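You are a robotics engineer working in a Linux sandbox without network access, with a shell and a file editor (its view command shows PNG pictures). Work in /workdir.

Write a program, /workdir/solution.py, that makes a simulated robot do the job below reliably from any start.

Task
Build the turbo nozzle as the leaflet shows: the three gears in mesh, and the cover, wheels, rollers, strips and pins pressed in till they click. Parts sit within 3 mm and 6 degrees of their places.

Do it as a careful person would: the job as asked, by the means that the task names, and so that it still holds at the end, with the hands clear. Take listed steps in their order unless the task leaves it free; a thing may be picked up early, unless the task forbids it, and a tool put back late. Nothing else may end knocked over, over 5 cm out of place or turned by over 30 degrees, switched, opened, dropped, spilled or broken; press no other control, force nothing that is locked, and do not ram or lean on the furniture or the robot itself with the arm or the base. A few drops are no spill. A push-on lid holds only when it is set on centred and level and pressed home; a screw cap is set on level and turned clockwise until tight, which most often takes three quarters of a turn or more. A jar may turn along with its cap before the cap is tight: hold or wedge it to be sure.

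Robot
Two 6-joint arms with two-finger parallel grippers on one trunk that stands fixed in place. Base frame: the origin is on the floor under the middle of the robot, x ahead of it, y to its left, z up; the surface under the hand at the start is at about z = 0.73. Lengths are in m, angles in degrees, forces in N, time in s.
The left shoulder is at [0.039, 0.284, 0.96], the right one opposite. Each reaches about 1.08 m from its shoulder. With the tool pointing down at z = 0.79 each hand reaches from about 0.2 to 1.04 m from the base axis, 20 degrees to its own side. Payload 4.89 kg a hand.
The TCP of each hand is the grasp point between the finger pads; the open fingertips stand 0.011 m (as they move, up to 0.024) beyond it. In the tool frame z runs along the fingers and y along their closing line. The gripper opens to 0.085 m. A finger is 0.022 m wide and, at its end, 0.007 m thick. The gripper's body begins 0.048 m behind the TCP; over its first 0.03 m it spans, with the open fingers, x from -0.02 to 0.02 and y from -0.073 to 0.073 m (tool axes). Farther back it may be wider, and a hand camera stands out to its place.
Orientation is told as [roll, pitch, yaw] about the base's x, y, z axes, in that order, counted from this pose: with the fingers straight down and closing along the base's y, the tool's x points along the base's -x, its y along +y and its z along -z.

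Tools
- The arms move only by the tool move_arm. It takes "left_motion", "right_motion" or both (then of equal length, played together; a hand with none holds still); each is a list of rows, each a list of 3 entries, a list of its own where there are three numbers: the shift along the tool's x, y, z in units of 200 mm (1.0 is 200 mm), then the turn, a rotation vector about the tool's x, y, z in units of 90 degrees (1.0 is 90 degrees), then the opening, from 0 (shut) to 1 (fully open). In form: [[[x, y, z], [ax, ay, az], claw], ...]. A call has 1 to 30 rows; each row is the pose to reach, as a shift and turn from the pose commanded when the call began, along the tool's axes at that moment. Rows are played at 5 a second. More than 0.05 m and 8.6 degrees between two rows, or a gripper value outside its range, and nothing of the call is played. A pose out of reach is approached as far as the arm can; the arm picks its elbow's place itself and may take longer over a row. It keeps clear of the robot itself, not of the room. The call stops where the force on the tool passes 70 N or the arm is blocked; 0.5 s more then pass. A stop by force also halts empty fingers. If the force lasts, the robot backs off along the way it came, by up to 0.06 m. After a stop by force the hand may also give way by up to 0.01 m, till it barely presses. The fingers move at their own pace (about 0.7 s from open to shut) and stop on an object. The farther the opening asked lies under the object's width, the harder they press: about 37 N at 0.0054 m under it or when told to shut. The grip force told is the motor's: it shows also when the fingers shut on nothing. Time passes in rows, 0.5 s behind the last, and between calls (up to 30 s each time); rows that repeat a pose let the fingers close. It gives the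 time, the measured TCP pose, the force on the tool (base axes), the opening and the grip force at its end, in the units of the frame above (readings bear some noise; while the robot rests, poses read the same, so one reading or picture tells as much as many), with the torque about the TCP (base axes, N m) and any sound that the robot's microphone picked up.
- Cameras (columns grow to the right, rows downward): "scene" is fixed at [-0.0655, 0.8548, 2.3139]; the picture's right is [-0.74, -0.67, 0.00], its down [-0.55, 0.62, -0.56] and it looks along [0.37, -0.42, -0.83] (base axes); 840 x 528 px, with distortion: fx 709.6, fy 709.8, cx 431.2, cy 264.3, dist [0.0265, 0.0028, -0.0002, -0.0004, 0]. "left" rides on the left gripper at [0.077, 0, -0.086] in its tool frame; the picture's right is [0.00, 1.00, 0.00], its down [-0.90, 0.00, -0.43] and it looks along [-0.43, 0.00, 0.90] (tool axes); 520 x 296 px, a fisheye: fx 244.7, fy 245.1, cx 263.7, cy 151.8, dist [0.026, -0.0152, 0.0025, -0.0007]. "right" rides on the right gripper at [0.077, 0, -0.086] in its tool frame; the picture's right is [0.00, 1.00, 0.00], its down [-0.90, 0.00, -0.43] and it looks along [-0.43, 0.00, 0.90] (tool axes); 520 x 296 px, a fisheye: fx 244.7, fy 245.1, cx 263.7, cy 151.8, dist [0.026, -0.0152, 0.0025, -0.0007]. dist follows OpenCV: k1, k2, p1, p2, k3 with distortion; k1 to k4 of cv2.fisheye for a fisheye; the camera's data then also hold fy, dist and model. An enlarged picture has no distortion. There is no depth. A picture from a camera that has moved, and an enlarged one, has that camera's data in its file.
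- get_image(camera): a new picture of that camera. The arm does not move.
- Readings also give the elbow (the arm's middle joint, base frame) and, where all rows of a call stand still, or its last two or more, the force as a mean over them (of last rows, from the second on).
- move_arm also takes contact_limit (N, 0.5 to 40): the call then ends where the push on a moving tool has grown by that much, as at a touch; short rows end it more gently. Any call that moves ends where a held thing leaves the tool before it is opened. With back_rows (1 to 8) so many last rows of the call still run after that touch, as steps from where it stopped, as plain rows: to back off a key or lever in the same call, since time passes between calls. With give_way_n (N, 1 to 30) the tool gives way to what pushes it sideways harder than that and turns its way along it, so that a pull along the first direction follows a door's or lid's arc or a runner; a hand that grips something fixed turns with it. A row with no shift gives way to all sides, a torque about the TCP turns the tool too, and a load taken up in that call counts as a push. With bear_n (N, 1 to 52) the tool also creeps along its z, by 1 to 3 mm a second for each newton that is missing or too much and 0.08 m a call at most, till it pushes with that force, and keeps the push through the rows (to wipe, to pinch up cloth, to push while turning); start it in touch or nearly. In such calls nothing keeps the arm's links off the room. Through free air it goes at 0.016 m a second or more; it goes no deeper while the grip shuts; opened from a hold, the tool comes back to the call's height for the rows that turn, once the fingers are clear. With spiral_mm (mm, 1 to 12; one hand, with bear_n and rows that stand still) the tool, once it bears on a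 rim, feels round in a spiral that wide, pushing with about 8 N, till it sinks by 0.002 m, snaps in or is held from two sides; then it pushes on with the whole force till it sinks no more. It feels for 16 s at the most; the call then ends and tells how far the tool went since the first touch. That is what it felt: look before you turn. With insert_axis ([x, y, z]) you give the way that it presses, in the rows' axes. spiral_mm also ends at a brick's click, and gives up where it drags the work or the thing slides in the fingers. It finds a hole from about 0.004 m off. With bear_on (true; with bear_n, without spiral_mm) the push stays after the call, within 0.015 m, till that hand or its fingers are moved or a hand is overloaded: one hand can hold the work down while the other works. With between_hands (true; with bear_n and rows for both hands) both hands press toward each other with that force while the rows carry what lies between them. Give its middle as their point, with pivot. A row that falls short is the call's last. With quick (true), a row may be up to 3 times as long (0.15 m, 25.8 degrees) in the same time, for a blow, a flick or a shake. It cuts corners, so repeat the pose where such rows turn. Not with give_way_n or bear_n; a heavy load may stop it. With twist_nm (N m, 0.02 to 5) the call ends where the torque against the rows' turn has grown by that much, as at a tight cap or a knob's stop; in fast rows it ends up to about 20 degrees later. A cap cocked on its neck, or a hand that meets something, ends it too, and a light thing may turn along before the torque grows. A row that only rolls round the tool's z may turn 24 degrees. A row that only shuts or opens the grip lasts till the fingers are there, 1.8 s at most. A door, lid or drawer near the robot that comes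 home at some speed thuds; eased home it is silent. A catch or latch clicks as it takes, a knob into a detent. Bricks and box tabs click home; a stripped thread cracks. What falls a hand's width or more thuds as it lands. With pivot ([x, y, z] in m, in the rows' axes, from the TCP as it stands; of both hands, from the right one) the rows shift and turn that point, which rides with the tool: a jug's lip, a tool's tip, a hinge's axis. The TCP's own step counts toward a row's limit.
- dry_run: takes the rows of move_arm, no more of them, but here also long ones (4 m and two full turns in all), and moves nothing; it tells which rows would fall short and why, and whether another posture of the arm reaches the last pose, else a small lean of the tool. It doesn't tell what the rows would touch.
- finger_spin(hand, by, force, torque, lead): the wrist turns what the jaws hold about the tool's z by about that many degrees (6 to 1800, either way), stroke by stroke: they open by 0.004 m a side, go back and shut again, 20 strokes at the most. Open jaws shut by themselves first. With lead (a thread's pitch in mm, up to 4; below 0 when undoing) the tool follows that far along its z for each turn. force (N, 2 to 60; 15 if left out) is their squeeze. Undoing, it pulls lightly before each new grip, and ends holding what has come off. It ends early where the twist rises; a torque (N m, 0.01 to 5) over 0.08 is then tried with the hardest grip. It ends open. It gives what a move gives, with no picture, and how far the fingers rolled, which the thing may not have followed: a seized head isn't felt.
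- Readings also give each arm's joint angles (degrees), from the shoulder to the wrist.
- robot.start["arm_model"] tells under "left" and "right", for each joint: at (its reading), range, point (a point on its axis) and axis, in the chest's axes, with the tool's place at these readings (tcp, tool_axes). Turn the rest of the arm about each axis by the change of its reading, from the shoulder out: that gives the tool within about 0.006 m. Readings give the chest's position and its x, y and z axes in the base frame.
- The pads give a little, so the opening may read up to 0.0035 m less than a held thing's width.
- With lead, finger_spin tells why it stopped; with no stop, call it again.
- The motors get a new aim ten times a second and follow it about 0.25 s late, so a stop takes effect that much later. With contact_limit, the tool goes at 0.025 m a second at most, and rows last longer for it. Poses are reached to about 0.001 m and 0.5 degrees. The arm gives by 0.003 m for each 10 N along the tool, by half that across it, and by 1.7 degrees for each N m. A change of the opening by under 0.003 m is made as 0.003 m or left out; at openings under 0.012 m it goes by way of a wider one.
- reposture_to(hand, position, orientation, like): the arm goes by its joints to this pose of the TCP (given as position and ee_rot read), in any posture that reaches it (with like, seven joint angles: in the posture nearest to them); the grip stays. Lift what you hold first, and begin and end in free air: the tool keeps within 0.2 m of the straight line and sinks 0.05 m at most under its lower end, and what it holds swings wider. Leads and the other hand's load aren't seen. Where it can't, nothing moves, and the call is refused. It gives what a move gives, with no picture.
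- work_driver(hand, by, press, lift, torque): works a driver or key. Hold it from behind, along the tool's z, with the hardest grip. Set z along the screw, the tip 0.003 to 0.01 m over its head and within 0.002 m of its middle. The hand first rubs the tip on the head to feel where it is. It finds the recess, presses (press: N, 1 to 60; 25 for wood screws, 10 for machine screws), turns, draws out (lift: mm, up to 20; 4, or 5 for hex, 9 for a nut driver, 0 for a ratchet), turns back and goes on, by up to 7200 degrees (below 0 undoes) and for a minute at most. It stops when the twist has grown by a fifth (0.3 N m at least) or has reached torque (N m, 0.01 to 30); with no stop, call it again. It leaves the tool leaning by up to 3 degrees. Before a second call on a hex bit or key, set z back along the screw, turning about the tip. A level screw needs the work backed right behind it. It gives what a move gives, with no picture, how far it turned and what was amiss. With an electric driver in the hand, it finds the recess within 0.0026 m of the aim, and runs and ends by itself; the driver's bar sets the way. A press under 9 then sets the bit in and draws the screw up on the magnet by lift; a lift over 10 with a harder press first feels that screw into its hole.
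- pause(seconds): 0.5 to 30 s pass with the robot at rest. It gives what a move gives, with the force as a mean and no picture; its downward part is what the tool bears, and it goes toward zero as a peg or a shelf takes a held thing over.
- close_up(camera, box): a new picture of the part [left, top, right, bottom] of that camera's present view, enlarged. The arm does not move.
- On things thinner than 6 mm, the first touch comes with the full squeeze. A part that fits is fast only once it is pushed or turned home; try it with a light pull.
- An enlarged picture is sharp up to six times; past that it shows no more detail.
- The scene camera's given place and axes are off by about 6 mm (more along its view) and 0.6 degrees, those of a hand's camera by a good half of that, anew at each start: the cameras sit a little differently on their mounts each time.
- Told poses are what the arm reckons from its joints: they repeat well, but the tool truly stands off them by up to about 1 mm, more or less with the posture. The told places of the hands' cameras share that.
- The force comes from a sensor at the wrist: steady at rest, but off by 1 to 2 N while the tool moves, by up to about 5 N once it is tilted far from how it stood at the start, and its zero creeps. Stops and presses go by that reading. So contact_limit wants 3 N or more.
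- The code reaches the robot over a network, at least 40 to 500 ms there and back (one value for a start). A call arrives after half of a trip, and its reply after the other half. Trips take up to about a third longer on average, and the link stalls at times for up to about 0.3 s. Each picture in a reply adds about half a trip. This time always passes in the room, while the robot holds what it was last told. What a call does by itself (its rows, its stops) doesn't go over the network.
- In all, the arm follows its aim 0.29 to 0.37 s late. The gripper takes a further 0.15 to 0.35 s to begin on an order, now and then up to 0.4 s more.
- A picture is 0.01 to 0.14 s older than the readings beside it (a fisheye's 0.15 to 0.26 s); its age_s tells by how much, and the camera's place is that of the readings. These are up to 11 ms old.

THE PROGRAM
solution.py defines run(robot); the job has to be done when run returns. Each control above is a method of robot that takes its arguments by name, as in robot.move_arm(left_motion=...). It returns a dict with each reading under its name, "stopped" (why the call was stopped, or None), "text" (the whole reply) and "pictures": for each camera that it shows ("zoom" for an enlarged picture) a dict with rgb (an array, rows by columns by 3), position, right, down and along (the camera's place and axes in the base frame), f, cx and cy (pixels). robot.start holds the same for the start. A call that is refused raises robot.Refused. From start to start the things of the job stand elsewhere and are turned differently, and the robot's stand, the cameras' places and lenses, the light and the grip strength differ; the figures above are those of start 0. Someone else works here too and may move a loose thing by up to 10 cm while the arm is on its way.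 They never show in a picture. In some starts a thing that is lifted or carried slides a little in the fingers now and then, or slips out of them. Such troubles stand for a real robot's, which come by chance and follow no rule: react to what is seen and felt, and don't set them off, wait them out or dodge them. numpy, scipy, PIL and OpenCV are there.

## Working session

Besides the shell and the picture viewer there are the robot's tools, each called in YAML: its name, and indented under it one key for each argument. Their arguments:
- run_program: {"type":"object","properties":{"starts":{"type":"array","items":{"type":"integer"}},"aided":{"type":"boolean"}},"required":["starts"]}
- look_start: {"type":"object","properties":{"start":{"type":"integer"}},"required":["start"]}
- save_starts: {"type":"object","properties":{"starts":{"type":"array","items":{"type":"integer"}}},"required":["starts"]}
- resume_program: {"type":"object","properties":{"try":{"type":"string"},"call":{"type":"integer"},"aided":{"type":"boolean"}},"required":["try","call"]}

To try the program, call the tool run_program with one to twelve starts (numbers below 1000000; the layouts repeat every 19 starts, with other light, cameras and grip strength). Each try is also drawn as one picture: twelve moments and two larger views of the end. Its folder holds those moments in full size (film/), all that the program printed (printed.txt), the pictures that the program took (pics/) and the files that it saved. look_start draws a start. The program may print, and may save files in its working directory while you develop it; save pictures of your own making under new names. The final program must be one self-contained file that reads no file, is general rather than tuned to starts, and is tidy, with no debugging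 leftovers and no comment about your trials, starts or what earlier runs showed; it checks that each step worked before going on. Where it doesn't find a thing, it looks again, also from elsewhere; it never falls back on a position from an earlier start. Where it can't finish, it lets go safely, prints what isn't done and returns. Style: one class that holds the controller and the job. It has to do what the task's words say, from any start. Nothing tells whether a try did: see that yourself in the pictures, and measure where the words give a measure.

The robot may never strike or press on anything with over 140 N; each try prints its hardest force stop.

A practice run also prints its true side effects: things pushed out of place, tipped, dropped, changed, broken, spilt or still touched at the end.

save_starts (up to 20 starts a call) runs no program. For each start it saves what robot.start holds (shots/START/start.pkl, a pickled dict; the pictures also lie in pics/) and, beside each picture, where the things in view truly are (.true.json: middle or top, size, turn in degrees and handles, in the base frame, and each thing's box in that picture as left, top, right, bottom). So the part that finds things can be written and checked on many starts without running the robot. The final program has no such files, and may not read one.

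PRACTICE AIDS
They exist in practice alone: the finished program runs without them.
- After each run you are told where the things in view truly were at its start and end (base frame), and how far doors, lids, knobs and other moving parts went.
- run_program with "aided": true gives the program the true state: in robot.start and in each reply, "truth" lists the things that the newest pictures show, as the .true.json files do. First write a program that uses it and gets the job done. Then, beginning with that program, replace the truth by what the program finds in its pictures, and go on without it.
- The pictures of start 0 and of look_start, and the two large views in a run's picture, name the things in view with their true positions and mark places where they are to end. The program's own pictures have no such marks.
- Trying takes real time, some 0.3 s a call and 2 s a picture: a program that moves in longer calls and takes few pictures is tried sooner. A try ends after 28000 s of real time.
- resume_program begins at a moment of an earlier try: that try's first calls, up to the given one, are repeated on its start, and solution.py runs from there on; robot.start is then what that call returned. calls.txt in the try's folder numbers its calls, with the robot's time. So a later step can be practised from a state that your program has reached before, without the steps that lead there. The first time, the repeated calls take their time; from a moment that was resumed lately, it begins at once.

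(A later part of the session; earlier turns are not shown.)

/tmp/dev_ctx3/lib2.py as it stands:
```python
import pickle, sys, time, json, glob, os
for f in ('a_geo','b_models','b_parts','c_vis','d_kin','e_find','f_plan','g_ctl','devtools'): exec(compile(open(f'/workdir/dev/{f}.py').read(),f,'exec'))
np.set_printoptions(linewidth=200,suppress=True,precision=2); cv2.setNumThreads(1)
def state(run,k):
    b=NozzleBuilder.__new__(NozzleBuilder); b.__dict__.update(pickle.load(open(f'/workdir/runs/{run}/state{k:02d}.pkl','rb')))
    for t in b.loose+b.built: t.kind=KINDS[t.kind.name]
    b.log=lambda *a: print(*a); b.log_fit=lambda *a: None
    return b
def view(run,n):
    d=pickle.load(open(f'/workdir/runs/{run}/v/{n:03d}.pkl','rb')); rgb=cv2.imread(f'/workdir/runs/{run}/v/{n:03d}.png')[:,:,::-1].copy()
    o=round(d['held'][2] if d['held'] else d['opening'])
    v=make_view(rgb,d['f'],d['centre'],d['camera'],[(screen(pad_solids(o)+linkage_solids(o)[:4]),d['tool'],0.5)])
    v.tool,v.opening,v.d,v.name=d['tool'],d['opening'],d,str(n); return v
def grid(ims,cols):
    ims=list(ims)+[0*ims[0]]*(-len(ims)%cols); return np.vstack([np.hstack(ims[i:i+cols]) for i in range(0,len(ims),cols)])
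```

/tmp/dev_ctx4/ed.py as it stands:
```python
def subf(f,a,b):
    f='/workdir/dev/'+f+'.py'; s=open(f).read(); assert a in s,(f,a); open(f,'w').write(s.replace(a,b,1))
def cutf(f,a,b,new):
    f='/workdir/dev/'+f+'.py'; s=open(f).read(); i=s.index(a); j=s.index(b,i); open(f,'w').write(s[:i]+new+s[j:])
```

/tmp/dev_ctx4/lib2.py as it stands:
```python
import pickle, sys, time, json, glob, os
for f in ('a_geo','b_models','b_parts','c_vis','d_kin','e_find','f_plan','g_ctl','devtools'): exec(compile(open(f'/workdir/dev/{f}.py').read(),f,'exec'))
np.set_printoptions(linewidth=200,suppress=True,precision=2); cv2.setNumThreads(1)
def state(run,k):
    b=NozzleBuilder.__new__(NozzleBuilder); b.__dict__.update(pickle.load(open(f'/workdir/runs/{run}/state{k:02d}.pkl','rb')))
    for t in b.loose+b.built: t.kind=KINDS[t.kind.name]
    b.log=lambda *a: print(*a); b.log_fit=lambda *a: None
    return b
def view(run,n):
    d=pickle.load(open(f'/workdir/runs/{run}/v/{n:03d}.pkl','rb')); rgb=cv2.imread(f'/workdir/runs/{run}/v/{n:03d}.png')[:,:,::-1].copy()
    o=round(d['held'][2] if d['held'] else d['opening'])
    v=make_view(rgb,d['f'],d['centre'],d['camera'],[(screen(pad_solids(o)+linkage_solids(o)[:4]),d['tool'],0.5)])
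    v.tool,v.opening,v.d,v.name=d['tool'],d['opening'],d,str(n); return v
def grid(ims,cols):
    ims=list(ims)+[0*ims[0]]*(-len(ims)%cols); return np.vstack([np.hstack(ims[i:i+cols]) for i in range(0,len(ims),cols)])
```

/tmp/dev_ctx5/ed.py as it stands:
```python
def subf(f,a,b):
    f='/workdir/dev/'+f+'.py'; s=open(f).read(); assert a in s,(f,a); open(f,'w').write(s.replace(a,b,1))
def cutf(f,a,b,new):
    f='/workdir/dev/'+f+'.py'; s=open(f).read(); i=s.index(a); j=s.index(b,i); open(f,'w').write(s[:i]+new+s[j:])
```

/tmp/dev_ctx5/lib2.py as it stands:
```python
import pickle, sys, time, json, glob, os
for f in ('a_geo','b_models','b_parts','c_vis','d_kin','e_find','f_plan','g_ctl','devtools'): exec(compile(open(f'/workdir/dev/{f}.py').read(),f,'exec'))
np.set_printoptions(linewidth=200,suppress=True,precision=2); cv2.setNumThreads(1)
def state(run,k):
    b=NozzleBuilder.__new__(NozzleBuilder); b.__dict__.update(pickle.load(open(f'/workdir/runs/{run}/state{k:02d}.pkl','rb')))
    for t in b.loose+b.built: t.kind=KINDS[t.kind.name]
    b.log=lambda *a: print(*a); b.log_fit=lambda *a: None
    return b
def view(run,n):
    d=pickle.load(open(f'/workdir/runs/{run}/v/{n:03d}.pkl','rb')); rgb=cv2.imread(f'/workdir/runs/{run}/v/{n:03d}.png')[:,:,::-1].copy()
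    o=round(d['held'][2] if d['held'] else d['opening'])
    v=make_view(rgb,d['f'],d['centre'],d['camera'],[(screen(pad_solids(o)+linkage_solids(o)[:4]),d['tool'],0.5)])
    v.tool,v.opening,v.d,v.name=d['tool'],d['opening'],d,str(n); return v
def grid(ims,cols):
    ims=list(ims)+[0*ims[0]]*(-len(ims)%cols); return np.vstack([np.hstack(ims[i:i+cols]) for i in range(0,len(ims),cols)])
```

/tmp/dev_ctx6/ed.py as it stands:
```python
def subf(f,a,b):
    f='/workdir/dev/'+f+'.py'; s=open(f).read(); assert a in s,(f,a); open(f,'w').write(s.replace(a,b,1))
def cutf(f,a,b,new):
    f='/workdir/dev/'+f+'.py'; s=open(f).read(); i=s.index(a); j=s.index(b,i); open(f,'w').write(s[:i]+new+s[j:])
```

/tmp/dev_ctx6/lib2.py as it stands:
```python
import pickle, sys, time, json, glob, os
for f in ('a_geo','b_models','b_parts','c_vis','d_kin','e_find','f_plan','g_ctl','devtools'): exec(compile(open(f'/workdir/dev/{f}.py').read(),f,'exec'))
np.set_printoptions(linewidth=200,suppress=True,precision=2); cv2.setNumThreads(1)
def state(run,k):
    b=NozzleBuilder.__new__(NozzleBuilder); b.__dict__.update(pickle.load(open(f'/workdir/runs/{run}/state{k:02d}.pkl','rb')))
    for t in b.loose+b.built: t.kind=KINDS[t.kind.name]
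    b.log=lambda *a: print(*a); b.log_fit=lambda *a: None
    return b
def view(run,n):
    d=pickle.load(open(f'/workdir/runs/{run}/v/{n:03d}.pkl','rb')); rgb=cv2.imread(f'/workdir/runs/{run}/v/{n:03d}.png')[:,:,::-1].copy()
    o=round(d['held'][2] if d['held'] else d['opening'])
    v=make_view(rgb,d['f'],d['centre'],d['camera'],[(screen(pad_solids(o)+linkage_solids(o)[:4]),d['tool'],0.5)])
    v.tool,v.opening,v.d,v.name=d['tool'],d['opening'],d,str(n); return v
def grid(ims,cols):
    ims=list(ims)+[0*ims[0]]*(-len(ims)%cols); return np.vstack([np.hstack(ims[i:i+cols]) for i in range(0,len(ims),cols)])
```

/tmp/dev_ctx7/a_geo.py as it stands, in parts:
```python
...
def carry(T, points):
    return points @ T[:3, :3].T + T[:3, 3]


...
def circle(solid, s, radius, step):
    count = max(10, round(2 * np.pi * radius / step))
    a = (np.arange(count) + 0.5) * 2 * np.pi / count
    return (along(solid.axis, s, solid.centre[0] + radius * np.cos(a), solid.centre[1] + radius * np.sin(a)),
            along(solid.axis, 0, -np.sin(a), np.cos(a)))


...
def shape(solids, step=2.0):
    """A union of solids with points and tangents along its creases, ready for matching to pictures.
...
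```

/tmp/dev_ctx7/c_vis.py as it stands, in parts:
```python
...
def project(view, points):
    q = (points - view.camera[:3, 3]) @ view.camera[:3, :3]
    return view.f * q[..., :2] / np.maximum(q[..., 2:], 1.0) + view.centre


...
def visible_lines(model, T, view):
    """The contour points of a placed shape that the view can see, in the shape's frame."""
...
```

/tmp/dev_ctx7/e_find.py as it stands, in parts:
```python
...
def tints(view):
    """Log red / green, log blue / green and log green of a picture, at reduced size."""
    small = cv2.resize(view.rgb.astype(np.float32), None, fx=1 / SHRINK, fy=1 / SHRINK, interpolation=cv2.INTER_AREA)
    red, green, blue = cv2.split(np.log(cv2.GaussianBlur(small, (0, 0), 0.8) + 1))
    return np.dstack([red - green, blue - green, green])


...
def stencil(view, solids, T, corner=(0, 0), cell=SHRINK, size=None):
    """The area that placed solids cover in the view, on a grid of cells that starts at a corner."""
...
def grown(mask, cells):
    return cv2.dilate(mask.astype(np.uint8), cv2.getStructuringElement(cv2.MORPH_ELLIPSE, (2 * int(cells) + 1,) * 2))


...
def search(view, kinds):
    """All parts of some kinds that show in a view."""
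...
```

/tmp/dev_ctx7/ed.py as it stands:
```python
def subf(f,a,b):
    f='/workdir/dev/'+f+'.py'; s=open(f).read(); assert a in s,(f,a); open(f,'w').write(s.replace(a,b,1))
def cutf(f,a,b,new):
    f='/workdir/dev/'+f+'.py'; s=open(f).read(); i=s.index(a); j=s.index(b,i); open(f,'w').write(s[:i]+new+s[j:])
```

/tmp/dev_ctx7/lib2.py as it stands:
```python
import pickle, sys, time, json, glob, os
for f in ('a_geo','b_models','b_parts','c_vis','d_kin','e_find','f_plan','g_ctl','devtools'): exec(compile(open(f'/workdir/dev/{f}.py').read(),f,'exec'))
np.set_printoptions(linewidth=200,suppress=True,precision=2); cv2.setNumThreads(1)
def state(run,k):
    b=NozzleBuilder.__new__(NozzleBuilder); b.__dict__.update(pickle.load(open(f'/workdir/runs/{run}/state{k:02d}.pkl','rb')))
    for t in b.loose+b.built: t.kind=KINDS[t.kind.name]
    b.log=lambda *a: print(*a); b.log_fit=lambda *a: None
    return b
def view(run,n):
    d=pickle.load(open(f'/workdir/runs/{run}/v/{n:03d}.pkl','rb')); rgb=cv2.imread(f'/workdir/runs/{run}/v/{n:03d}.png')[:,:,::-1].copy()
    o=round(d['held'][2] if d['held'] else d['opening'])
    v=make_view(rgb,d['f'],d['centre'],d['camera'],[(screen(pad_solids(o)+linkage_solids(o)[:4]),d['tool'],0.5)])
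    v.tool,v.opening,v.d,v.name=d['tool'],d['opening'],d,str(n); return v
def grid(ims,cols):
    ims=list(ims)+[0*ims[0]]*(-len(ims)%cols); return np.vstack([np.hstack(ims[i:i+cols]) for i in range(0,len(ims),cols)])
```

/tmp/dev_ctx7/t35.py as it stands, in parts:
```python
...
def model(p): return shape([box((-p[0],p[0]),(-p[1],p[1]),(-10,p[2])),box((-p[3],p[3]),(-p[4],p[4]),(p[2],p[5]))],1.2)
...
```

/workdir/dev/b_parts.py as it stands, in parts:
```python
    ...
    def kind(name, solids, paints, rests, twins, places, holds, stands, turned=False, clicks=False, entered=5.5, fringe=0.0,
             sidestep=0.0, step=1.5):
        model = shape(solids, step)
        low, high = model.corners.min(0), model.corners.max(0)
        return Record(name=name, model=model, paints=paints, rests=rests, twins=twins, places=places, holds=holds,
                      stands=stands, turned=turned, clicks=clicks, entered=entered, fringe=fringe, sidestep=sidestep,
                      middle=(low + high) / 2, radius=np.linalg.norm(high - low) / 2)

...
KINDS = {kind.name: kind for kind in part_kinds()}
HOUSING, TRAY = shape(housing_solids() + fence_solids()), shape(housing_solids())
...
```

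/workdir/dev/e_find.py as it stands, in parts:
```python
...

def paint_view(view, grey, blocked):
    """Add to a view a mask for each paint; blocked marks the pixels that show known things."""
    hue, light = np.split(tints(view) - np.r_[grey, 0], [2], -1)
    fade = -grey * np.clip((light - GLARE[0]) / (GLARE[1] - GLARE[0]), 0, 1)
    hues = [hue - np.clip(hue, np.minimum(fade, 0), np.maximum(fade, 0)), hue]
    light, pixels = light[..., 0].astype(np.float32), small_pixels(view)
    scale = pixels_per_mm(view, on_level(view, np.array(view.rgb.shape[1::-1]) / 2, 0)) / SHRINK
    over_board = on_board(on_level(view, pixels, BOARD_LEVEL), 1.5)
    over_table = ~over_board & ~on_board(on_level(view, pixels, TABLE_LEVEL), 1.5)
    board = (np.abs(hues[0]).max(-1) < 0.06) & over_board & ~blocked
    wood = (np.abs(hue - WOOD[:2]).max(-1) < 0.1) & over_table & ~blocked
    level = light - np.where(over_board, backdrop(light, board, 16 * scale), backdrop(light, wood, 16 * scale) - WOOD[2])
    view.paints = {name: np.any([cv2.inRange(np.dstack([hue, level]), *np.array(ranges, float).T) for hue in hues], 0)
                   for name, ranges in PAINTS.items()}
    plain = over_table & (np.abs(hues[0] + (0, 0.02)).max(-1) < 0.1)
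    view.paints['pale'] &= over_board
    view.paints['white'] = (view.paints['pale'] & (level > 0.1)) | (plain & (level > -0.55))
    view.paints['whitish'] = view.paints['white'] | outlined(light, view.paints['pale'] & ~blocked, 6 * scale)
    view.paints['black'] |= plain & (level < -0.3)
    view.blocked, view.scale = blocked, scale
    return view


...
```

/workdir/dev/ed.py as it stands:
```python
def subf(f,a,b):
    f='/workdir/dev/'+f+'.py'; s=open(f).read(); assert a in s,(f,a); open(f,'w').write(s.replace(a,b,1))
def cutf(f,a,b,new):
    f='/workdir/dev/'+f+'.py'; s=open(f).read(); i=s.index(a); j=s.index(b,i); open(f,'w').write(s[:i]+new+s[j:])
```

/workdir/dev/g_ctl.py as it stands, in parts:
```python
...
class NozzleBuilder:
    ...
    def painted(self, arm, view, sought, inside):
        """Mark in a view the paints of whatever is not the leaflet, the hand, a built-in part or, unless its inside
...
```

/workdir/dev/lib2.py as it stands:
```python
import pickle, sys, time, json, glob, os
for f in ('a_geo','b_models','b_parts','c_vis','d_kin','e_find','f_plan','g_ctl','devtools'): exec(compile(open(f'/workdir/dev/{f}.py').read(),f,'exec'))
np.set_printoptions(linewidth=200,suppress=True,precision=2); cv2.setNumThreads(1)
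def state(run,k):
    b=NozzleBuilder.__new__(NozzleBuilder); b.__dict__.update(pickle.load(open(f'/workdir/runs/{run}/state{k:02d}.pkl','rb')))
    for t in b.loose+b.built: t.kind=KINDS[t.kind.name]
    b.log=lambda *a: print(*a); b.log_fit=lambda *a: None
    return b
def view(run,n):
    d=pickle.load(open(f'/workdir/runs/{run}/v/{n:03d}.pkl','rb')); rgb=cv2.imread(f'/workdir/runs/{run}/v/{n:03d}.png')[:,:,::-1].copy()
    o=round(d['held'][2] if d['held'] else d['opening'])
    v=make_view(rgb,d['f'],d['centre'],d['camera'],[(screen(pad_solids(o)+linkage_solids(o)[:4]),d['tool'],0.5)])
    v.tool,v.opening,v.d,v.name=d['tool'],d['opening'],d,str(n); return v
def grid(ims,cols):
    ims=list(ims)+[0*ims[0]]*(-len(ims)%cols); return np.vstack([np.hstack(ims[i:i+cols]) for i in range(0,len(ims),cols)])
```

View /workdir/pics/m.png

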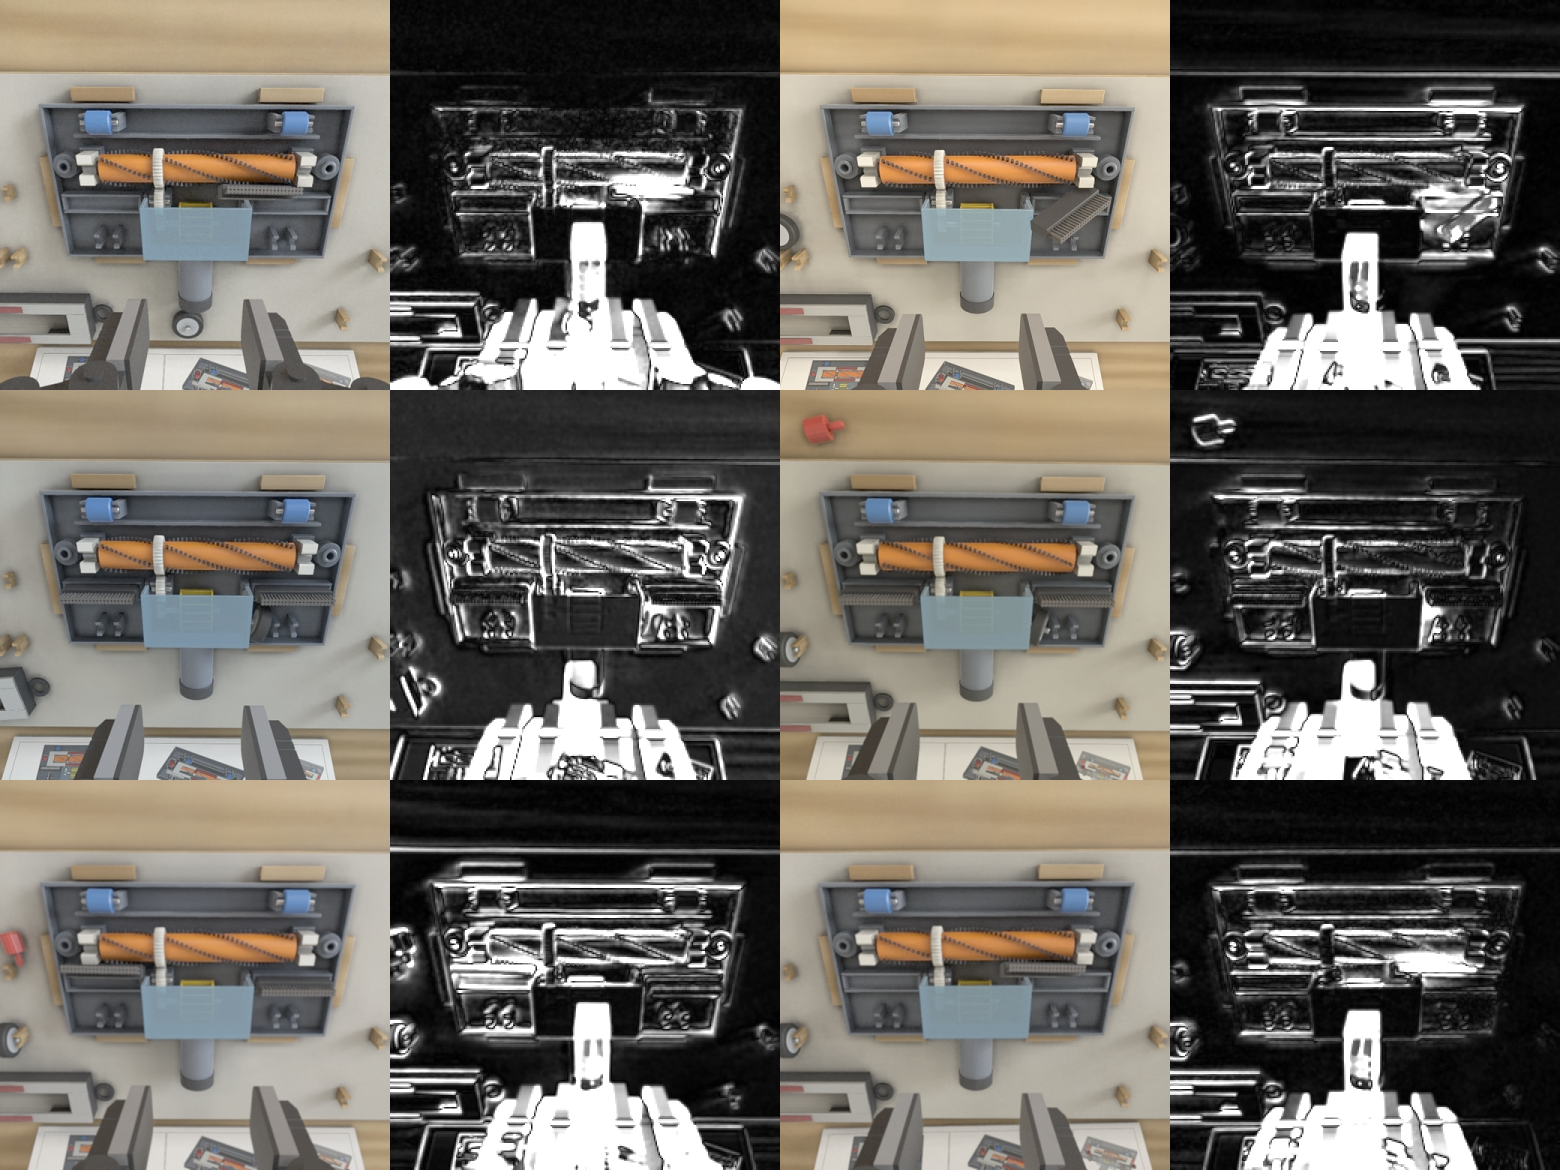

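```bash
cd /workdir; export OMP_NUM_THREADS=1; cat > dev/t42.py <<'EOF'
exec(open('/workdir/dev/lib2.py').read())
C=[('021_start58',106),('021_start59',84),('021_start60',117),('021_start70',108),('028_start156',97),('028_start177',140)]
ims=[]
for run,n in C:
    b=view(run,n); t=tints(b); h=t[...,1]-t[...,0]-(b.d['grey'][1]-b.d['grey'][0])
    m=stencil(b,TRAY.solids,np.eye(4))>0
    for k,T in b.d['built']: m&=stencil(b,KINDS[k].model.solids,T)==0
    h=cv2.GaussianBlur(h,(0,0),1)
    print(run,np.percentile(h[m],[5,25,50,75,95]))
    g=lambda im: (255*(im[:,:,::-1]/255.)**0.6).astype(np.uint8)
    H=cv2.applyColorMap(np.clip((h+0.15)*500,0,255).astype(np.uint8),cv2.COLORMAP_JET)
    ims+=[cv2.resize(x,(390,390),interpolation=cv2.INTER_AREA) for x in (g(b.rgb),H)]
cv2.imwrite('pics/m.png',grid(ims,4))
EOF
python3 dev/t42.py
```

```text
021_start58 [-0.04  0.16  0.22  0.26  0.31]
021_start59 [-0.03  0.11  0.19  0.22  0.27]
021_start60 [-0.03  0.17  0.25  0.29  0.36]
021_start70 [-0.05  0.16  0.21  0.26  0.31]
028_start156 [-0.03  0.12  0.18  0.21  0.26]
028_start177 [-0.07  0.13  0.19  0.23  0.29]
```

View /workdir/pics/m.png

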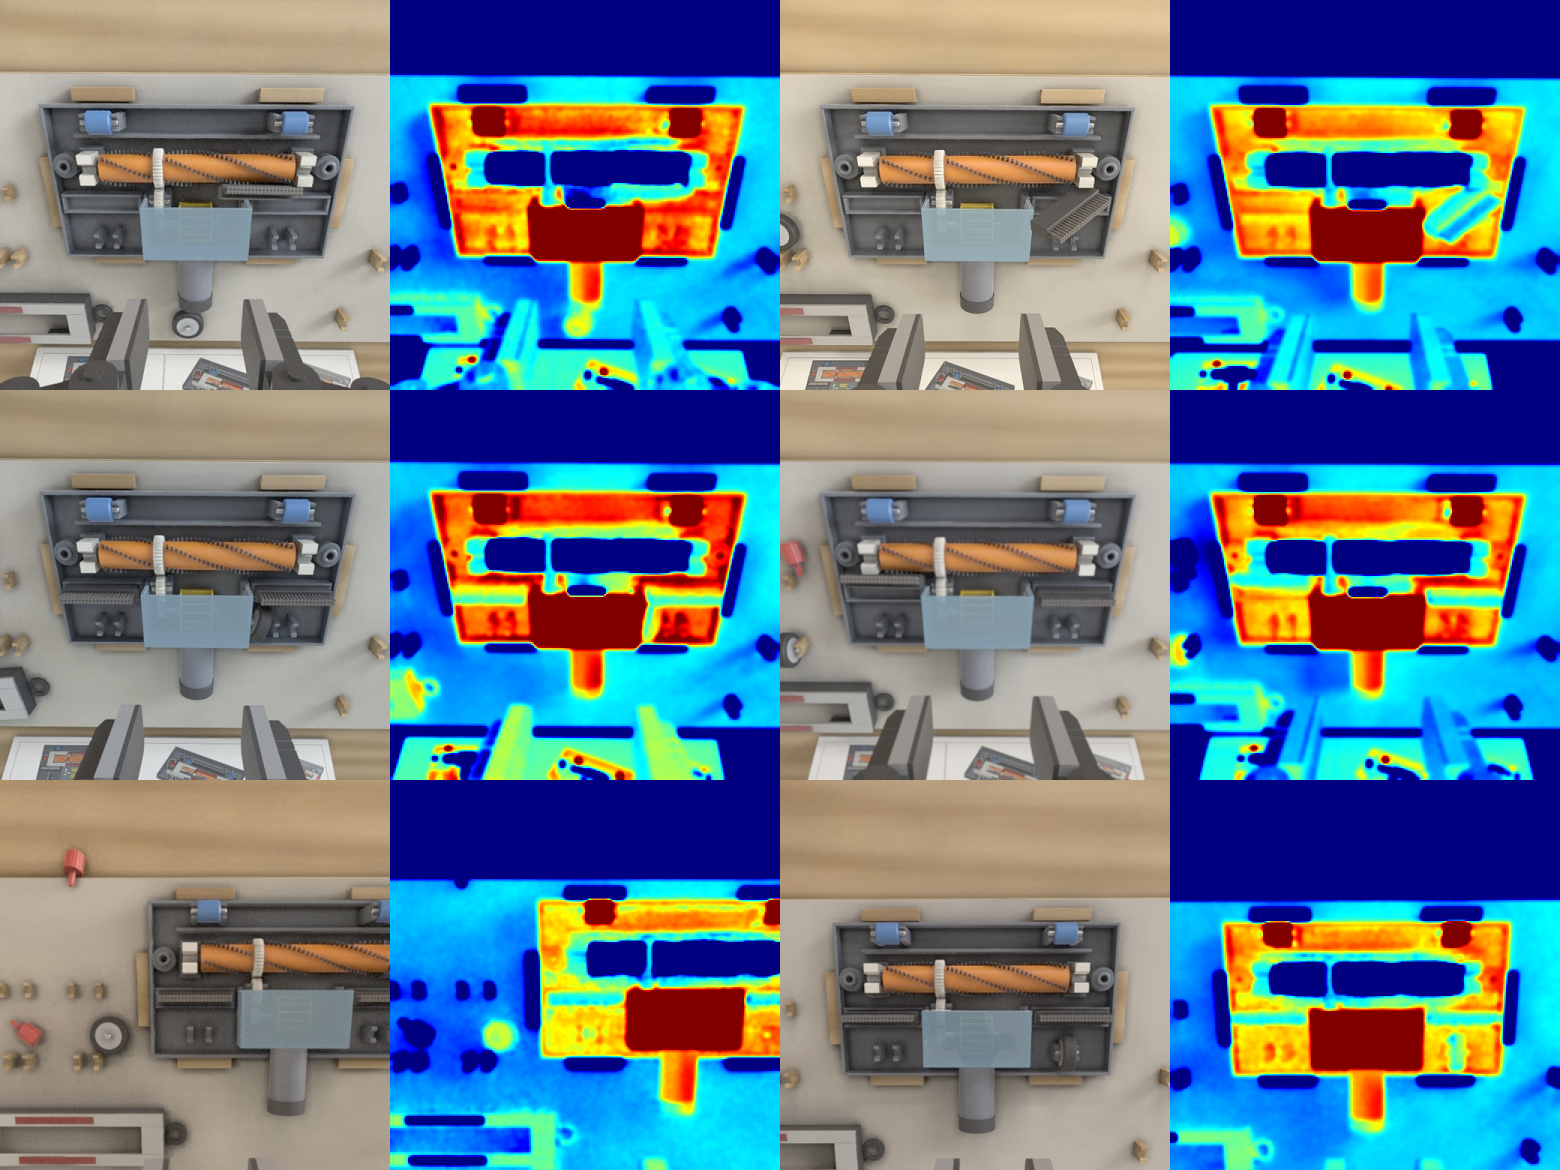

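```bash
cd /workdir; export OMP_NUM_THREADS=1 OPENBLAS_NUM_THREADS=1; python3 - <<'EOF'
exec(open('/workdir/dev/ed.py').read())
subf('e_find',"def paint_view(view, grey, blocked):",'''def bare_housing(view, blueness, blocked):
    """The pixels that show the housing itself, which is as dark as a black part, but bluer."""
    tray, blueness = stencil(view, TRAY.solids, np.eye(4)) > 0, cv2.GaussianBlur(blueness, (0, 0), 1)
    usual = np.percentile(blueness[tray & ~blocked], 65) if np.any(tray & ~blocked) else 0.0
    return (grown(tray, 2) > 0) & (blueness > usual - 0.09)


def paint_view(view, grey, blocked):''')
subf('e_find',"    view.paints['black'] |= plain & (level < -0.3)\n","""    view.paints['black'] |= plain & (level < -0.3)
    view.paints['black'] &= ~bare_housing(view, hue[..., 1] - hue[..., 0], blocked)
""")
EOF
cat > dev/t43.py <<'EOF'
exec(open('/workdir/dev/lib2.py').read())
C=[('021_start58',8,106,'bristle strip'),('021_start59',8,84,'bristle strip'),('021_start60',10,117,'wheel'),('021_start70',9,108,'bristle strip'),('021_start73',8,115,'bristle strip'),('028_start156',9,97,'bristle strip'),('028_start177',11,140,'wheel'),('028_start147',9,94,'bristle strip')]
ims=[]
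for run,k,n,name in C:
    b=state(run,k); v=view(run,n); kind=KINDS[name]; arm=Record(grey=v.d['grey'])
    b.built=[Record(kind=KINDS[a],T=T) for a,T in v.d['built']]
    b.painted(arm,v,kind,True)
    F=search(v,[kind])
    print(run,name,[(t.T[:3,3].round().tolist(),t.T[2,:3].round(1).tolist(),round(t.score,2),round(t.paint,2)) for t in F])
    im=(255*(v.rgb[:,:,::-1]/255.)**0.6).astype(np.uint8)
    m=cv2.resize((v.paints['black']&~v.blocked).astype(np.uint8),im.shape[1::-1],interpolation=cv2.INTER_NEAREST)>0
    im[m]=(im[m]*0.5+np.array([0,0,127])).astype(np.uint8)
    for t in F:
        p,_=visible_lines(kind.model,t.T,v)
        for q in project(v,carry(t.T,p)): cv2.circle(im,tuple(np.rint(q).astype(int)),0,(0,255,0),-1)
    ims.append(cv2.resize(im,(520,520))[90:400])
cv2.imwrite('pics/m.png',grid(ims,3))
EOF
python3 dev/t43.py
```

```text
021_start58 bristle strip [([-21.0, -30.0, 25.0], [-0.1, 0.1, 1.0], np.float64(0.7), np.float32(0.49)), ([-1.0, -30.0, 21.0], [-1.0, 0.0, -0.1], np.float64(0.7), np.float32(0.26))]
021_start59 bristle strip [([48.0, 95.0, 21.0], [-1.0, 0.0, -0.2], np.float64(1.01), np.float32(0.85)), ([186.0, -107.0, 15.0], [-0.9, -0.4, -0.2], np.float64(0.67), np.float32(0.66)), ([22.0, 5.0, 24.0], [-0.0, 0.0, 1.0], np.float64(0.95), np.float32(0.88)), ([-19.0, 6.0, 25.0], [0.0, -0.0, 1.0], np.float64(0.91), np.float32(0.76))]
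021_start60 wheel [([-23.0, 57.0, 34.0], [0.0, 0.0, 1.0], np.float64(0.84), np.float32(0.62)), ([20.0, 26.0, 34.0], [-0.0, 0.1, 1.0], np.float64(0.78), np.float32(0.74)), ([64.0, 60.0, 34.0], [0.0, -0.0, 1.0], np.float64(0.97), np.float32(0.63)), ([-23.0, -56.0, 34.0], [0.0, 0.0, 1.0], np.float64(0.73), np.float32(0.43)), ([147.0, -0.0, 18.0], [-0.0, 0.0, 1.0], np.float64(0.91), np.float32(0.28))]
021_start70 bristle strip [([22.0, -72.0, 25.0], [-0.0, 0.0, 1.0], np.float64(0.93), np.float32(0.68)), ([20.0, 7.0, 28.0], [-0.9, -0.0, -0.3], np.float64(0.88), np.float32(0.48))]
021_start73 bristle strip [([184.0, -109.0, 12.0], [-0.9, -0.0, -0.4], np.float64(0.78), np.float32(0.63)), ([24.0, 6.0, 24.0], [-0.1, 0.1, 1.0], np.float64(0.76), np.float32(0.63)), ([-19.0, 39.0, 25.0], [-0.0, -0.1, 1.0], np.float64(0.83), np.float32(0.85)), ([-22.0, -45.0, 25.0], [-0.1, -0.0, 1.0], np.float64(0.76), np.float32(0.41))]
028_start156 bristle strip [([37.0, -94.0, 25.0], [0.0, 0.0, 1.0], np.float64(1.03), np.float32(0.6)), ([21.0, 8.0, 25.0], [0.2, -0.1, 1.0], np.float64(0.78), np.float32(0.59)), ([-17.0, 22.0, 25.0], [0.0, 0.0, 1.0], np.float64(0.78), np.float32(0.64))]
028_start177 wheel [([26.0, 29.0, 34.0], [0.0, 0.0, 1.0], np.float64(0.8), np.float32(0.49)), ([20.0, -60.0, 34.0], [0.0, -0.0, 1.0], np.float64(0.83), np.float32(0.64)), ([137.0, -11.0, 18.0], [0.0, 0.1, 1.0], np.float64(0.88), np.float32(0.59)), ([103.0, -11.0, 18.0], [0.0, 0.1, 1.0], np.float64(0.81), np.float32(0.45))]
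028_start147 bristle strip [([28.0, 20.0, 28.0], [-0.9, 0.1, -0.4], np.float64(0.82), np.float32(0.49)), ([102.0, 48.0, 9.0], [-0.1, 0.0, 1.0], np.float64(0.64), np.float32(0.4))]
```

View /workdir/pics/m.png

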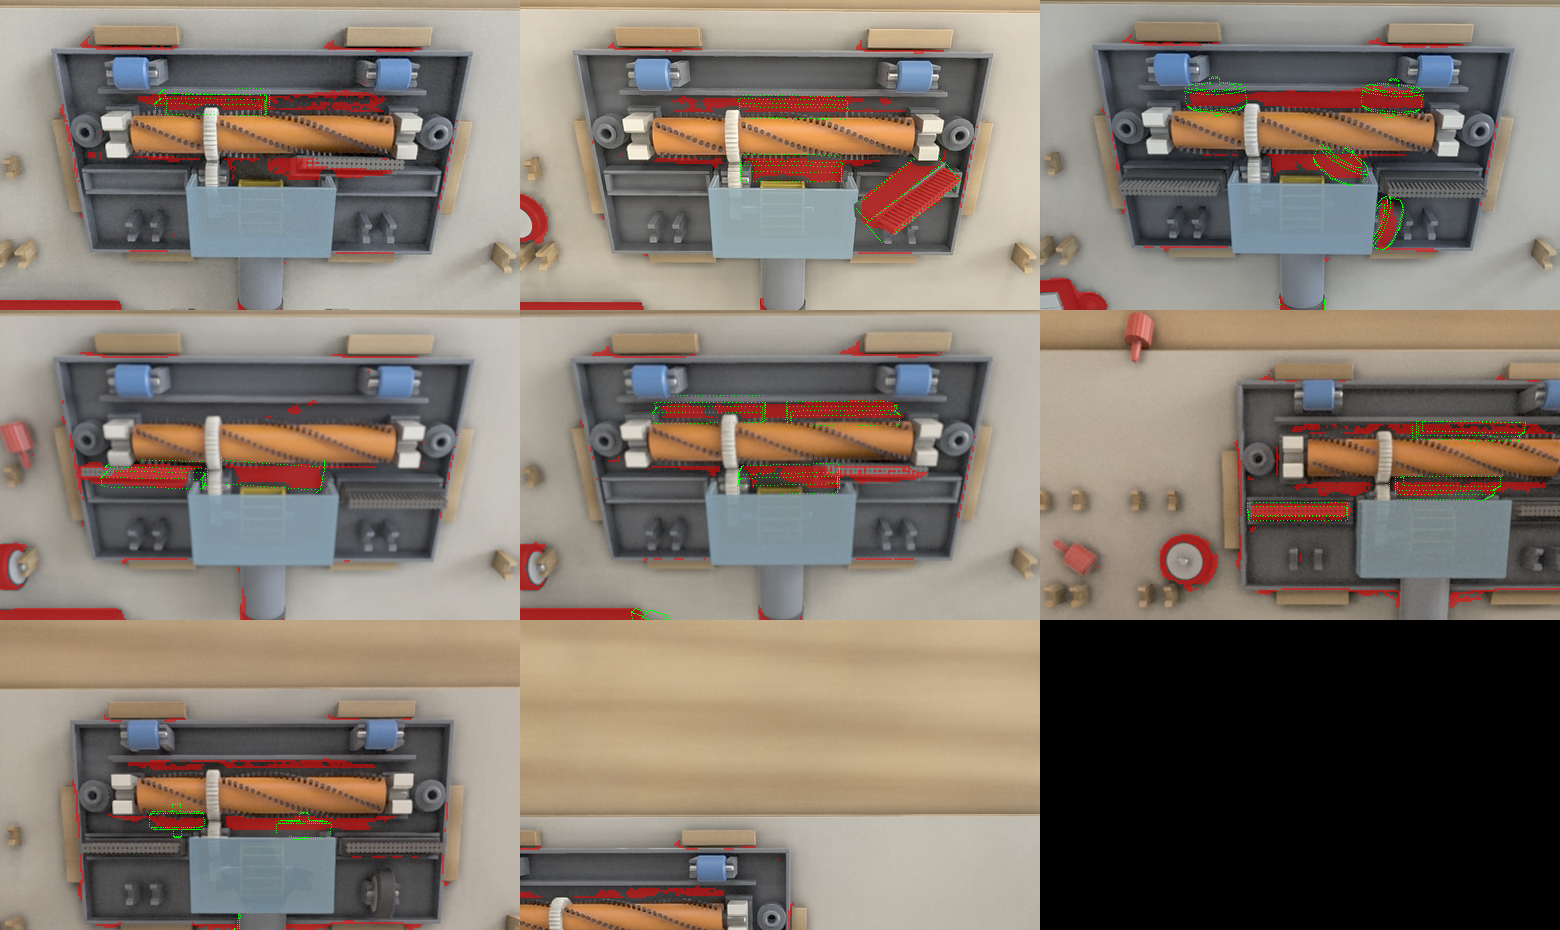

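```bash
cd /workdir; export OMP_NUM_THREADS=1 OPENBLAS_NUM_THREADS=1; cat > dev/t44.py <<'EOF'
exec(open('/workdir/dev/lib2.py').read())
C=[('021_start58',106,[(17,58,46)]),('021_start59',84,[(48,95,28),(40,80,28)]),('021_start60',117,[(64,60,36),(36,92,45)]),('021_start70',108,[(20,-85,44),(36,92,45)]),('021_start73',115,[(18,60,46)]),('028_start156',97,[(36,-92,45)]),('028_start177',140,[(70,88,44),(36,92,45)]),('028_start156',98,[])]
ims=[]
for run,n,P in C:
    v=view(run,n); t=cv2.GaussianBlur(tints(v),(0,0),1)
    m=stencil(v,TRAY.solids,np.eye(4))>0
    for k,T in v.d['built']: m&=grown(stencil(v,KINDS[k].model.solids,T),2)==0
    ref=np.median(t[m],0)
    def at(p):
        q=np.rint(project(v,np.array(p,float))/2).astype(int)
        return t[q[1],q[0]]-ref if 0<=q[0]<260 and 0<=q[1]<260 else None
    print(run,'ref',ref[:2]-v.d['grey'],'part',*[at(p) for p in P],'| floor',*[at(p) for p in [(-19,20,6),(22,10,3),(20,50,3),(20,-60,3)]])
    d=t-ref
    for c in (0,1):
        ims.append(cv2.resize(cv2.applyColorMap(np.clip((d[...,c]+0.15)*850,0,255).astype(np.uint8),cv2.COLORMAP_JET),(390,390))[60:300])
cv2.imwrite('pics/m.png',grid(ims,4))
EOF
python3 dev/t44.py
```

```text
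021_start58 ref [-0.08  0.15] part [ 0.08 -0.09  0.04] | floor [ 0.14 -0.06 -0.8 ] [ 0.14 -0.18 -0.69] [ 0.09 -0.07  0.12] [ 0.39 -0.34 -0.55]
021_start59 ref [-0.06  0.13] part [ 0.09 -0.1   0.09] [ 0.07 -0.05 -0.07] | floor [ 0.08 -0.03 -0.41] [ 0.16 -0.18 -0.39] [ 0.24 -0.19 -0.24] [ 0.35 -0.28 -0.51]
021_start60 ref [-0.09  0.16] part [ 0.06 -0.1  -0.11] [ 0.08 -0.1   0.42] | floor [ 0.12 -0.01 -0.55] [ 0.13 -0.15 -0.37] [ 0.25 -0.21 -0.25] [ 0.37 -0.32 -0.53]
021_start70 ref [-0.07  0.14] part [ 0.07 -0.09 -0.07] [ 0.07 -0.09  0.43] | floor [ 0.08 -0.   -0.38] [ 0.29 -0.3  -0.24] [ 0.43 -0.37  0.05] [ 0.47 -0.45 -0.98]
021_start73 ref [-0.07  0.15] part [ 0.07 -0.09 -0.01] | floor [ 0.1  -0.03 -0.51] [ 0.11 -0.14 -0.5 ] [ 0.13 -0.1  -0.13] [ 0.38 -0.31 -0.6 ]
028_start156 ref [-0.05  0.13] part [ 0.05 -0.08  0.38] | floor [ 0.13 -0.1  -0.52] [ 0.04 -0.05 -0.06] [ 0.06 -0.05 -0.42] [ 0.05 -0.05 -0.33]
028_start177 ref [-0.06  0.14] part [ 0.03 -0.05  0.16] [ 0.06 -0.08  0.38] | floor [ 0.09 -0.03 -0.6 ] [ 0.04 -0.06 -0.2 ] [ 0.09 -0.06 -0.5 ] [ 0.1  -0.07 -0.65]
028_start156 ref [-0.06  0.15] part | floor [ 0.18 -0.1  -0.42] [ 0.54 -0.83  0.3 ] [ 0.47 -0.46  0.01] None
```

View /workdir/pics/m.png

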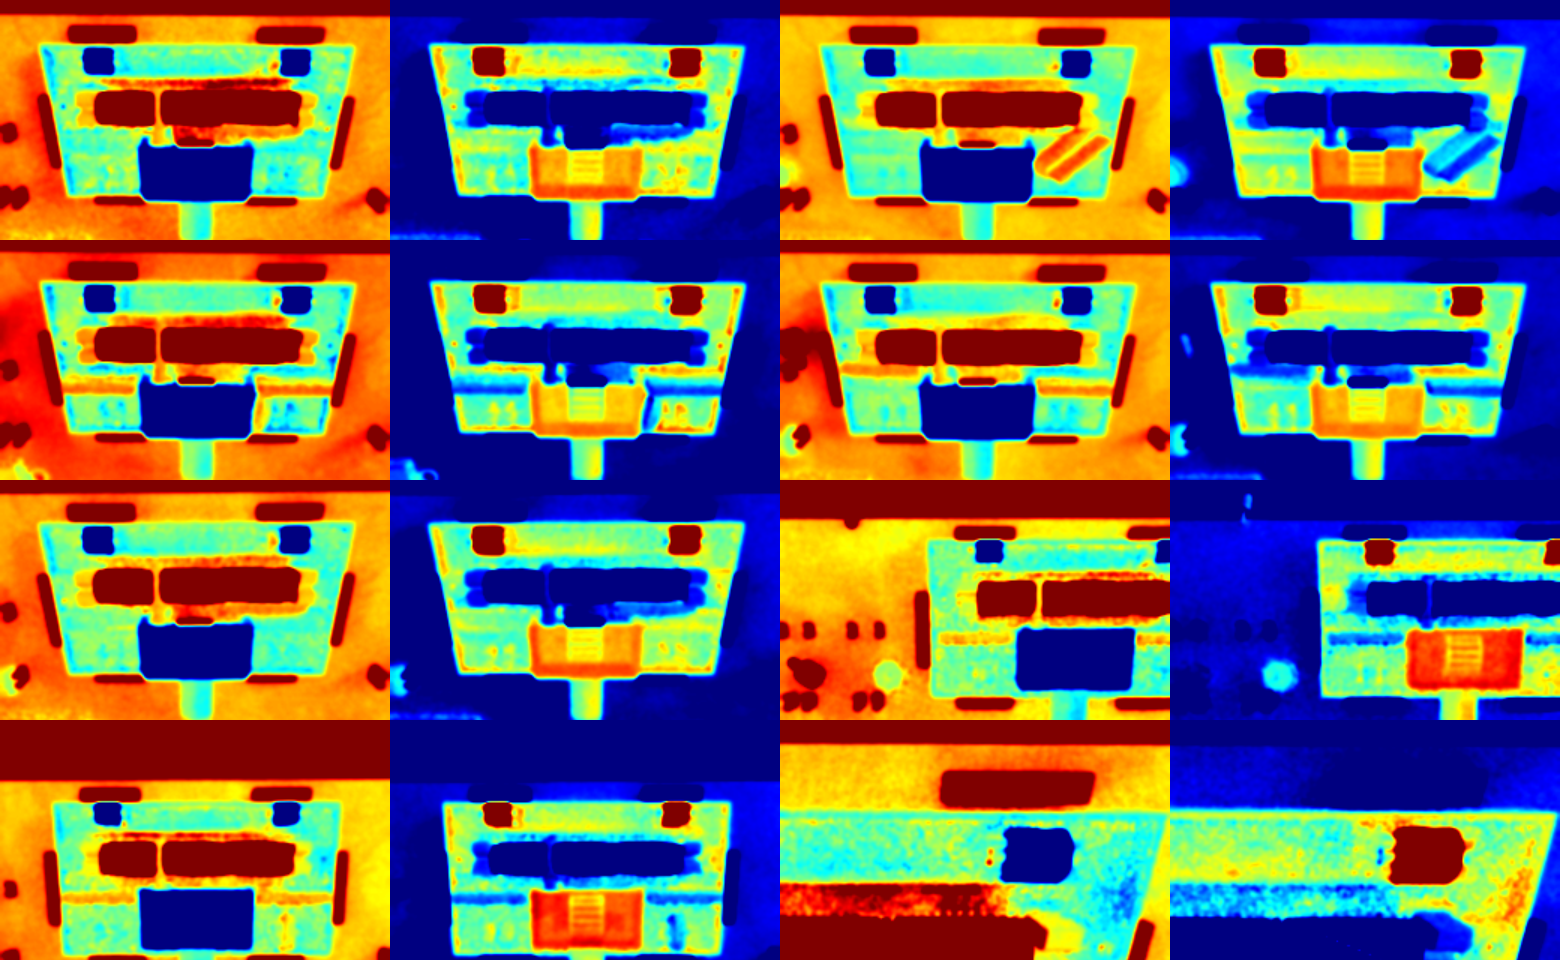

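```bash
cd /workdir; export OMP_NUM_THREADS=1 OPENBLAS_NUM_THREADS=1; python3 - <<'EOF'
exec(open('/workdir/dev/ed.py').read())
cutf('e_find',"def bare_housing(","def paint_view(",'''def black_on_housing(view, tray):
    """In an area that shows the housing, a black part is about as dark but less blue. So is the floor beside the
    orange brush, but that lies in deep shade."""
    tint = cv2.GaussianBlur(tints(view), (0, 0), 1)
    blueness = tint[..., 1] - tint[..., 0]
    red, blue, light = cv2.split(tint - np.median(tint[tray & (blueness >= np.median(blueness[tray]))], 0))
    return (red - blue > 0.095) & (red < 0.15) & (blue > -0.18) & (light > -0.27) & (light < 0.55)


''')
subf('e_find',"    view.paints['black'] &= ~bare_housing(view, hue[..., 1] - hue[..., 0], blocked)\n","""    tray = (grown(stencil(view, TRAY.solids, np.eye(4)), 1) > 0) & ~blocked
    if tray.mean() > 0.02:
        view.paints['black'][tray], view.paints['grey'][tray] = black_on_housing(view, tray)[tray], False
""")
EOF
sed -i 's/round(t.score,2),round(t.paint,2)/"%.2f %.2f"%(t.score,t.paint)/' dev/t43.py; python3 dev/t43.py
```

```text
021_start58 bristle strip [([18.0, 56.0, 25.0], [-0.1, 0.0, 1.0], '0.89 0.61')]
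021_start59 bristle strip [([45.0, 96.0, 28.0], [-0.9, 0.0, -0.4], '1.08 0.72'), ([186.0, -107.0, 15.0], [-0.9, -0.4, -0.2], '0.67 0.66')]
021_start60 wheel [([24.0, 21.0, 34.0], [0.0, -0.0, 1.0], '0.75 0.91'), ([64.0, 60.0, 34.0], [0.0, -0.0, 1.0], '0.93 0.56'), ([147.0, -0.0, 18.0], [-0.0, 0.0, 1.0], '0.89 0.27')]
021_start70 bristle strip [([24.0, -81.0, 25.0], [-0.1, -0.0, 1.0], '0.79 0.57'), ([20.0, 14.0, 25.0], [0.0, 0.0, 1.0], '0.68 0.49')]
021_start73 bristle strip [([184.0, -109.0, 12.0], [-0.9, -0.0, -0.4], '0.78 0.63'), ([19.0, 58.0, 25.0], [-0.0, 0.0, 1.0], '0.91 0.74')]
028_start156 bristle strip [([37.0, -94.0, 25.0], [0.0, 0.0, 1.0], '0.94 0.44')]
028_start177 wheel [([146.0, -3.0, 18.0], [-0.0, 0.0, 1.0], '0.71 0.33'), ([26.0, 19.0, 34.0], [-0.0, -0.0, 1.0], '0.80 0.49')]
028_start147 bristle strip []
```

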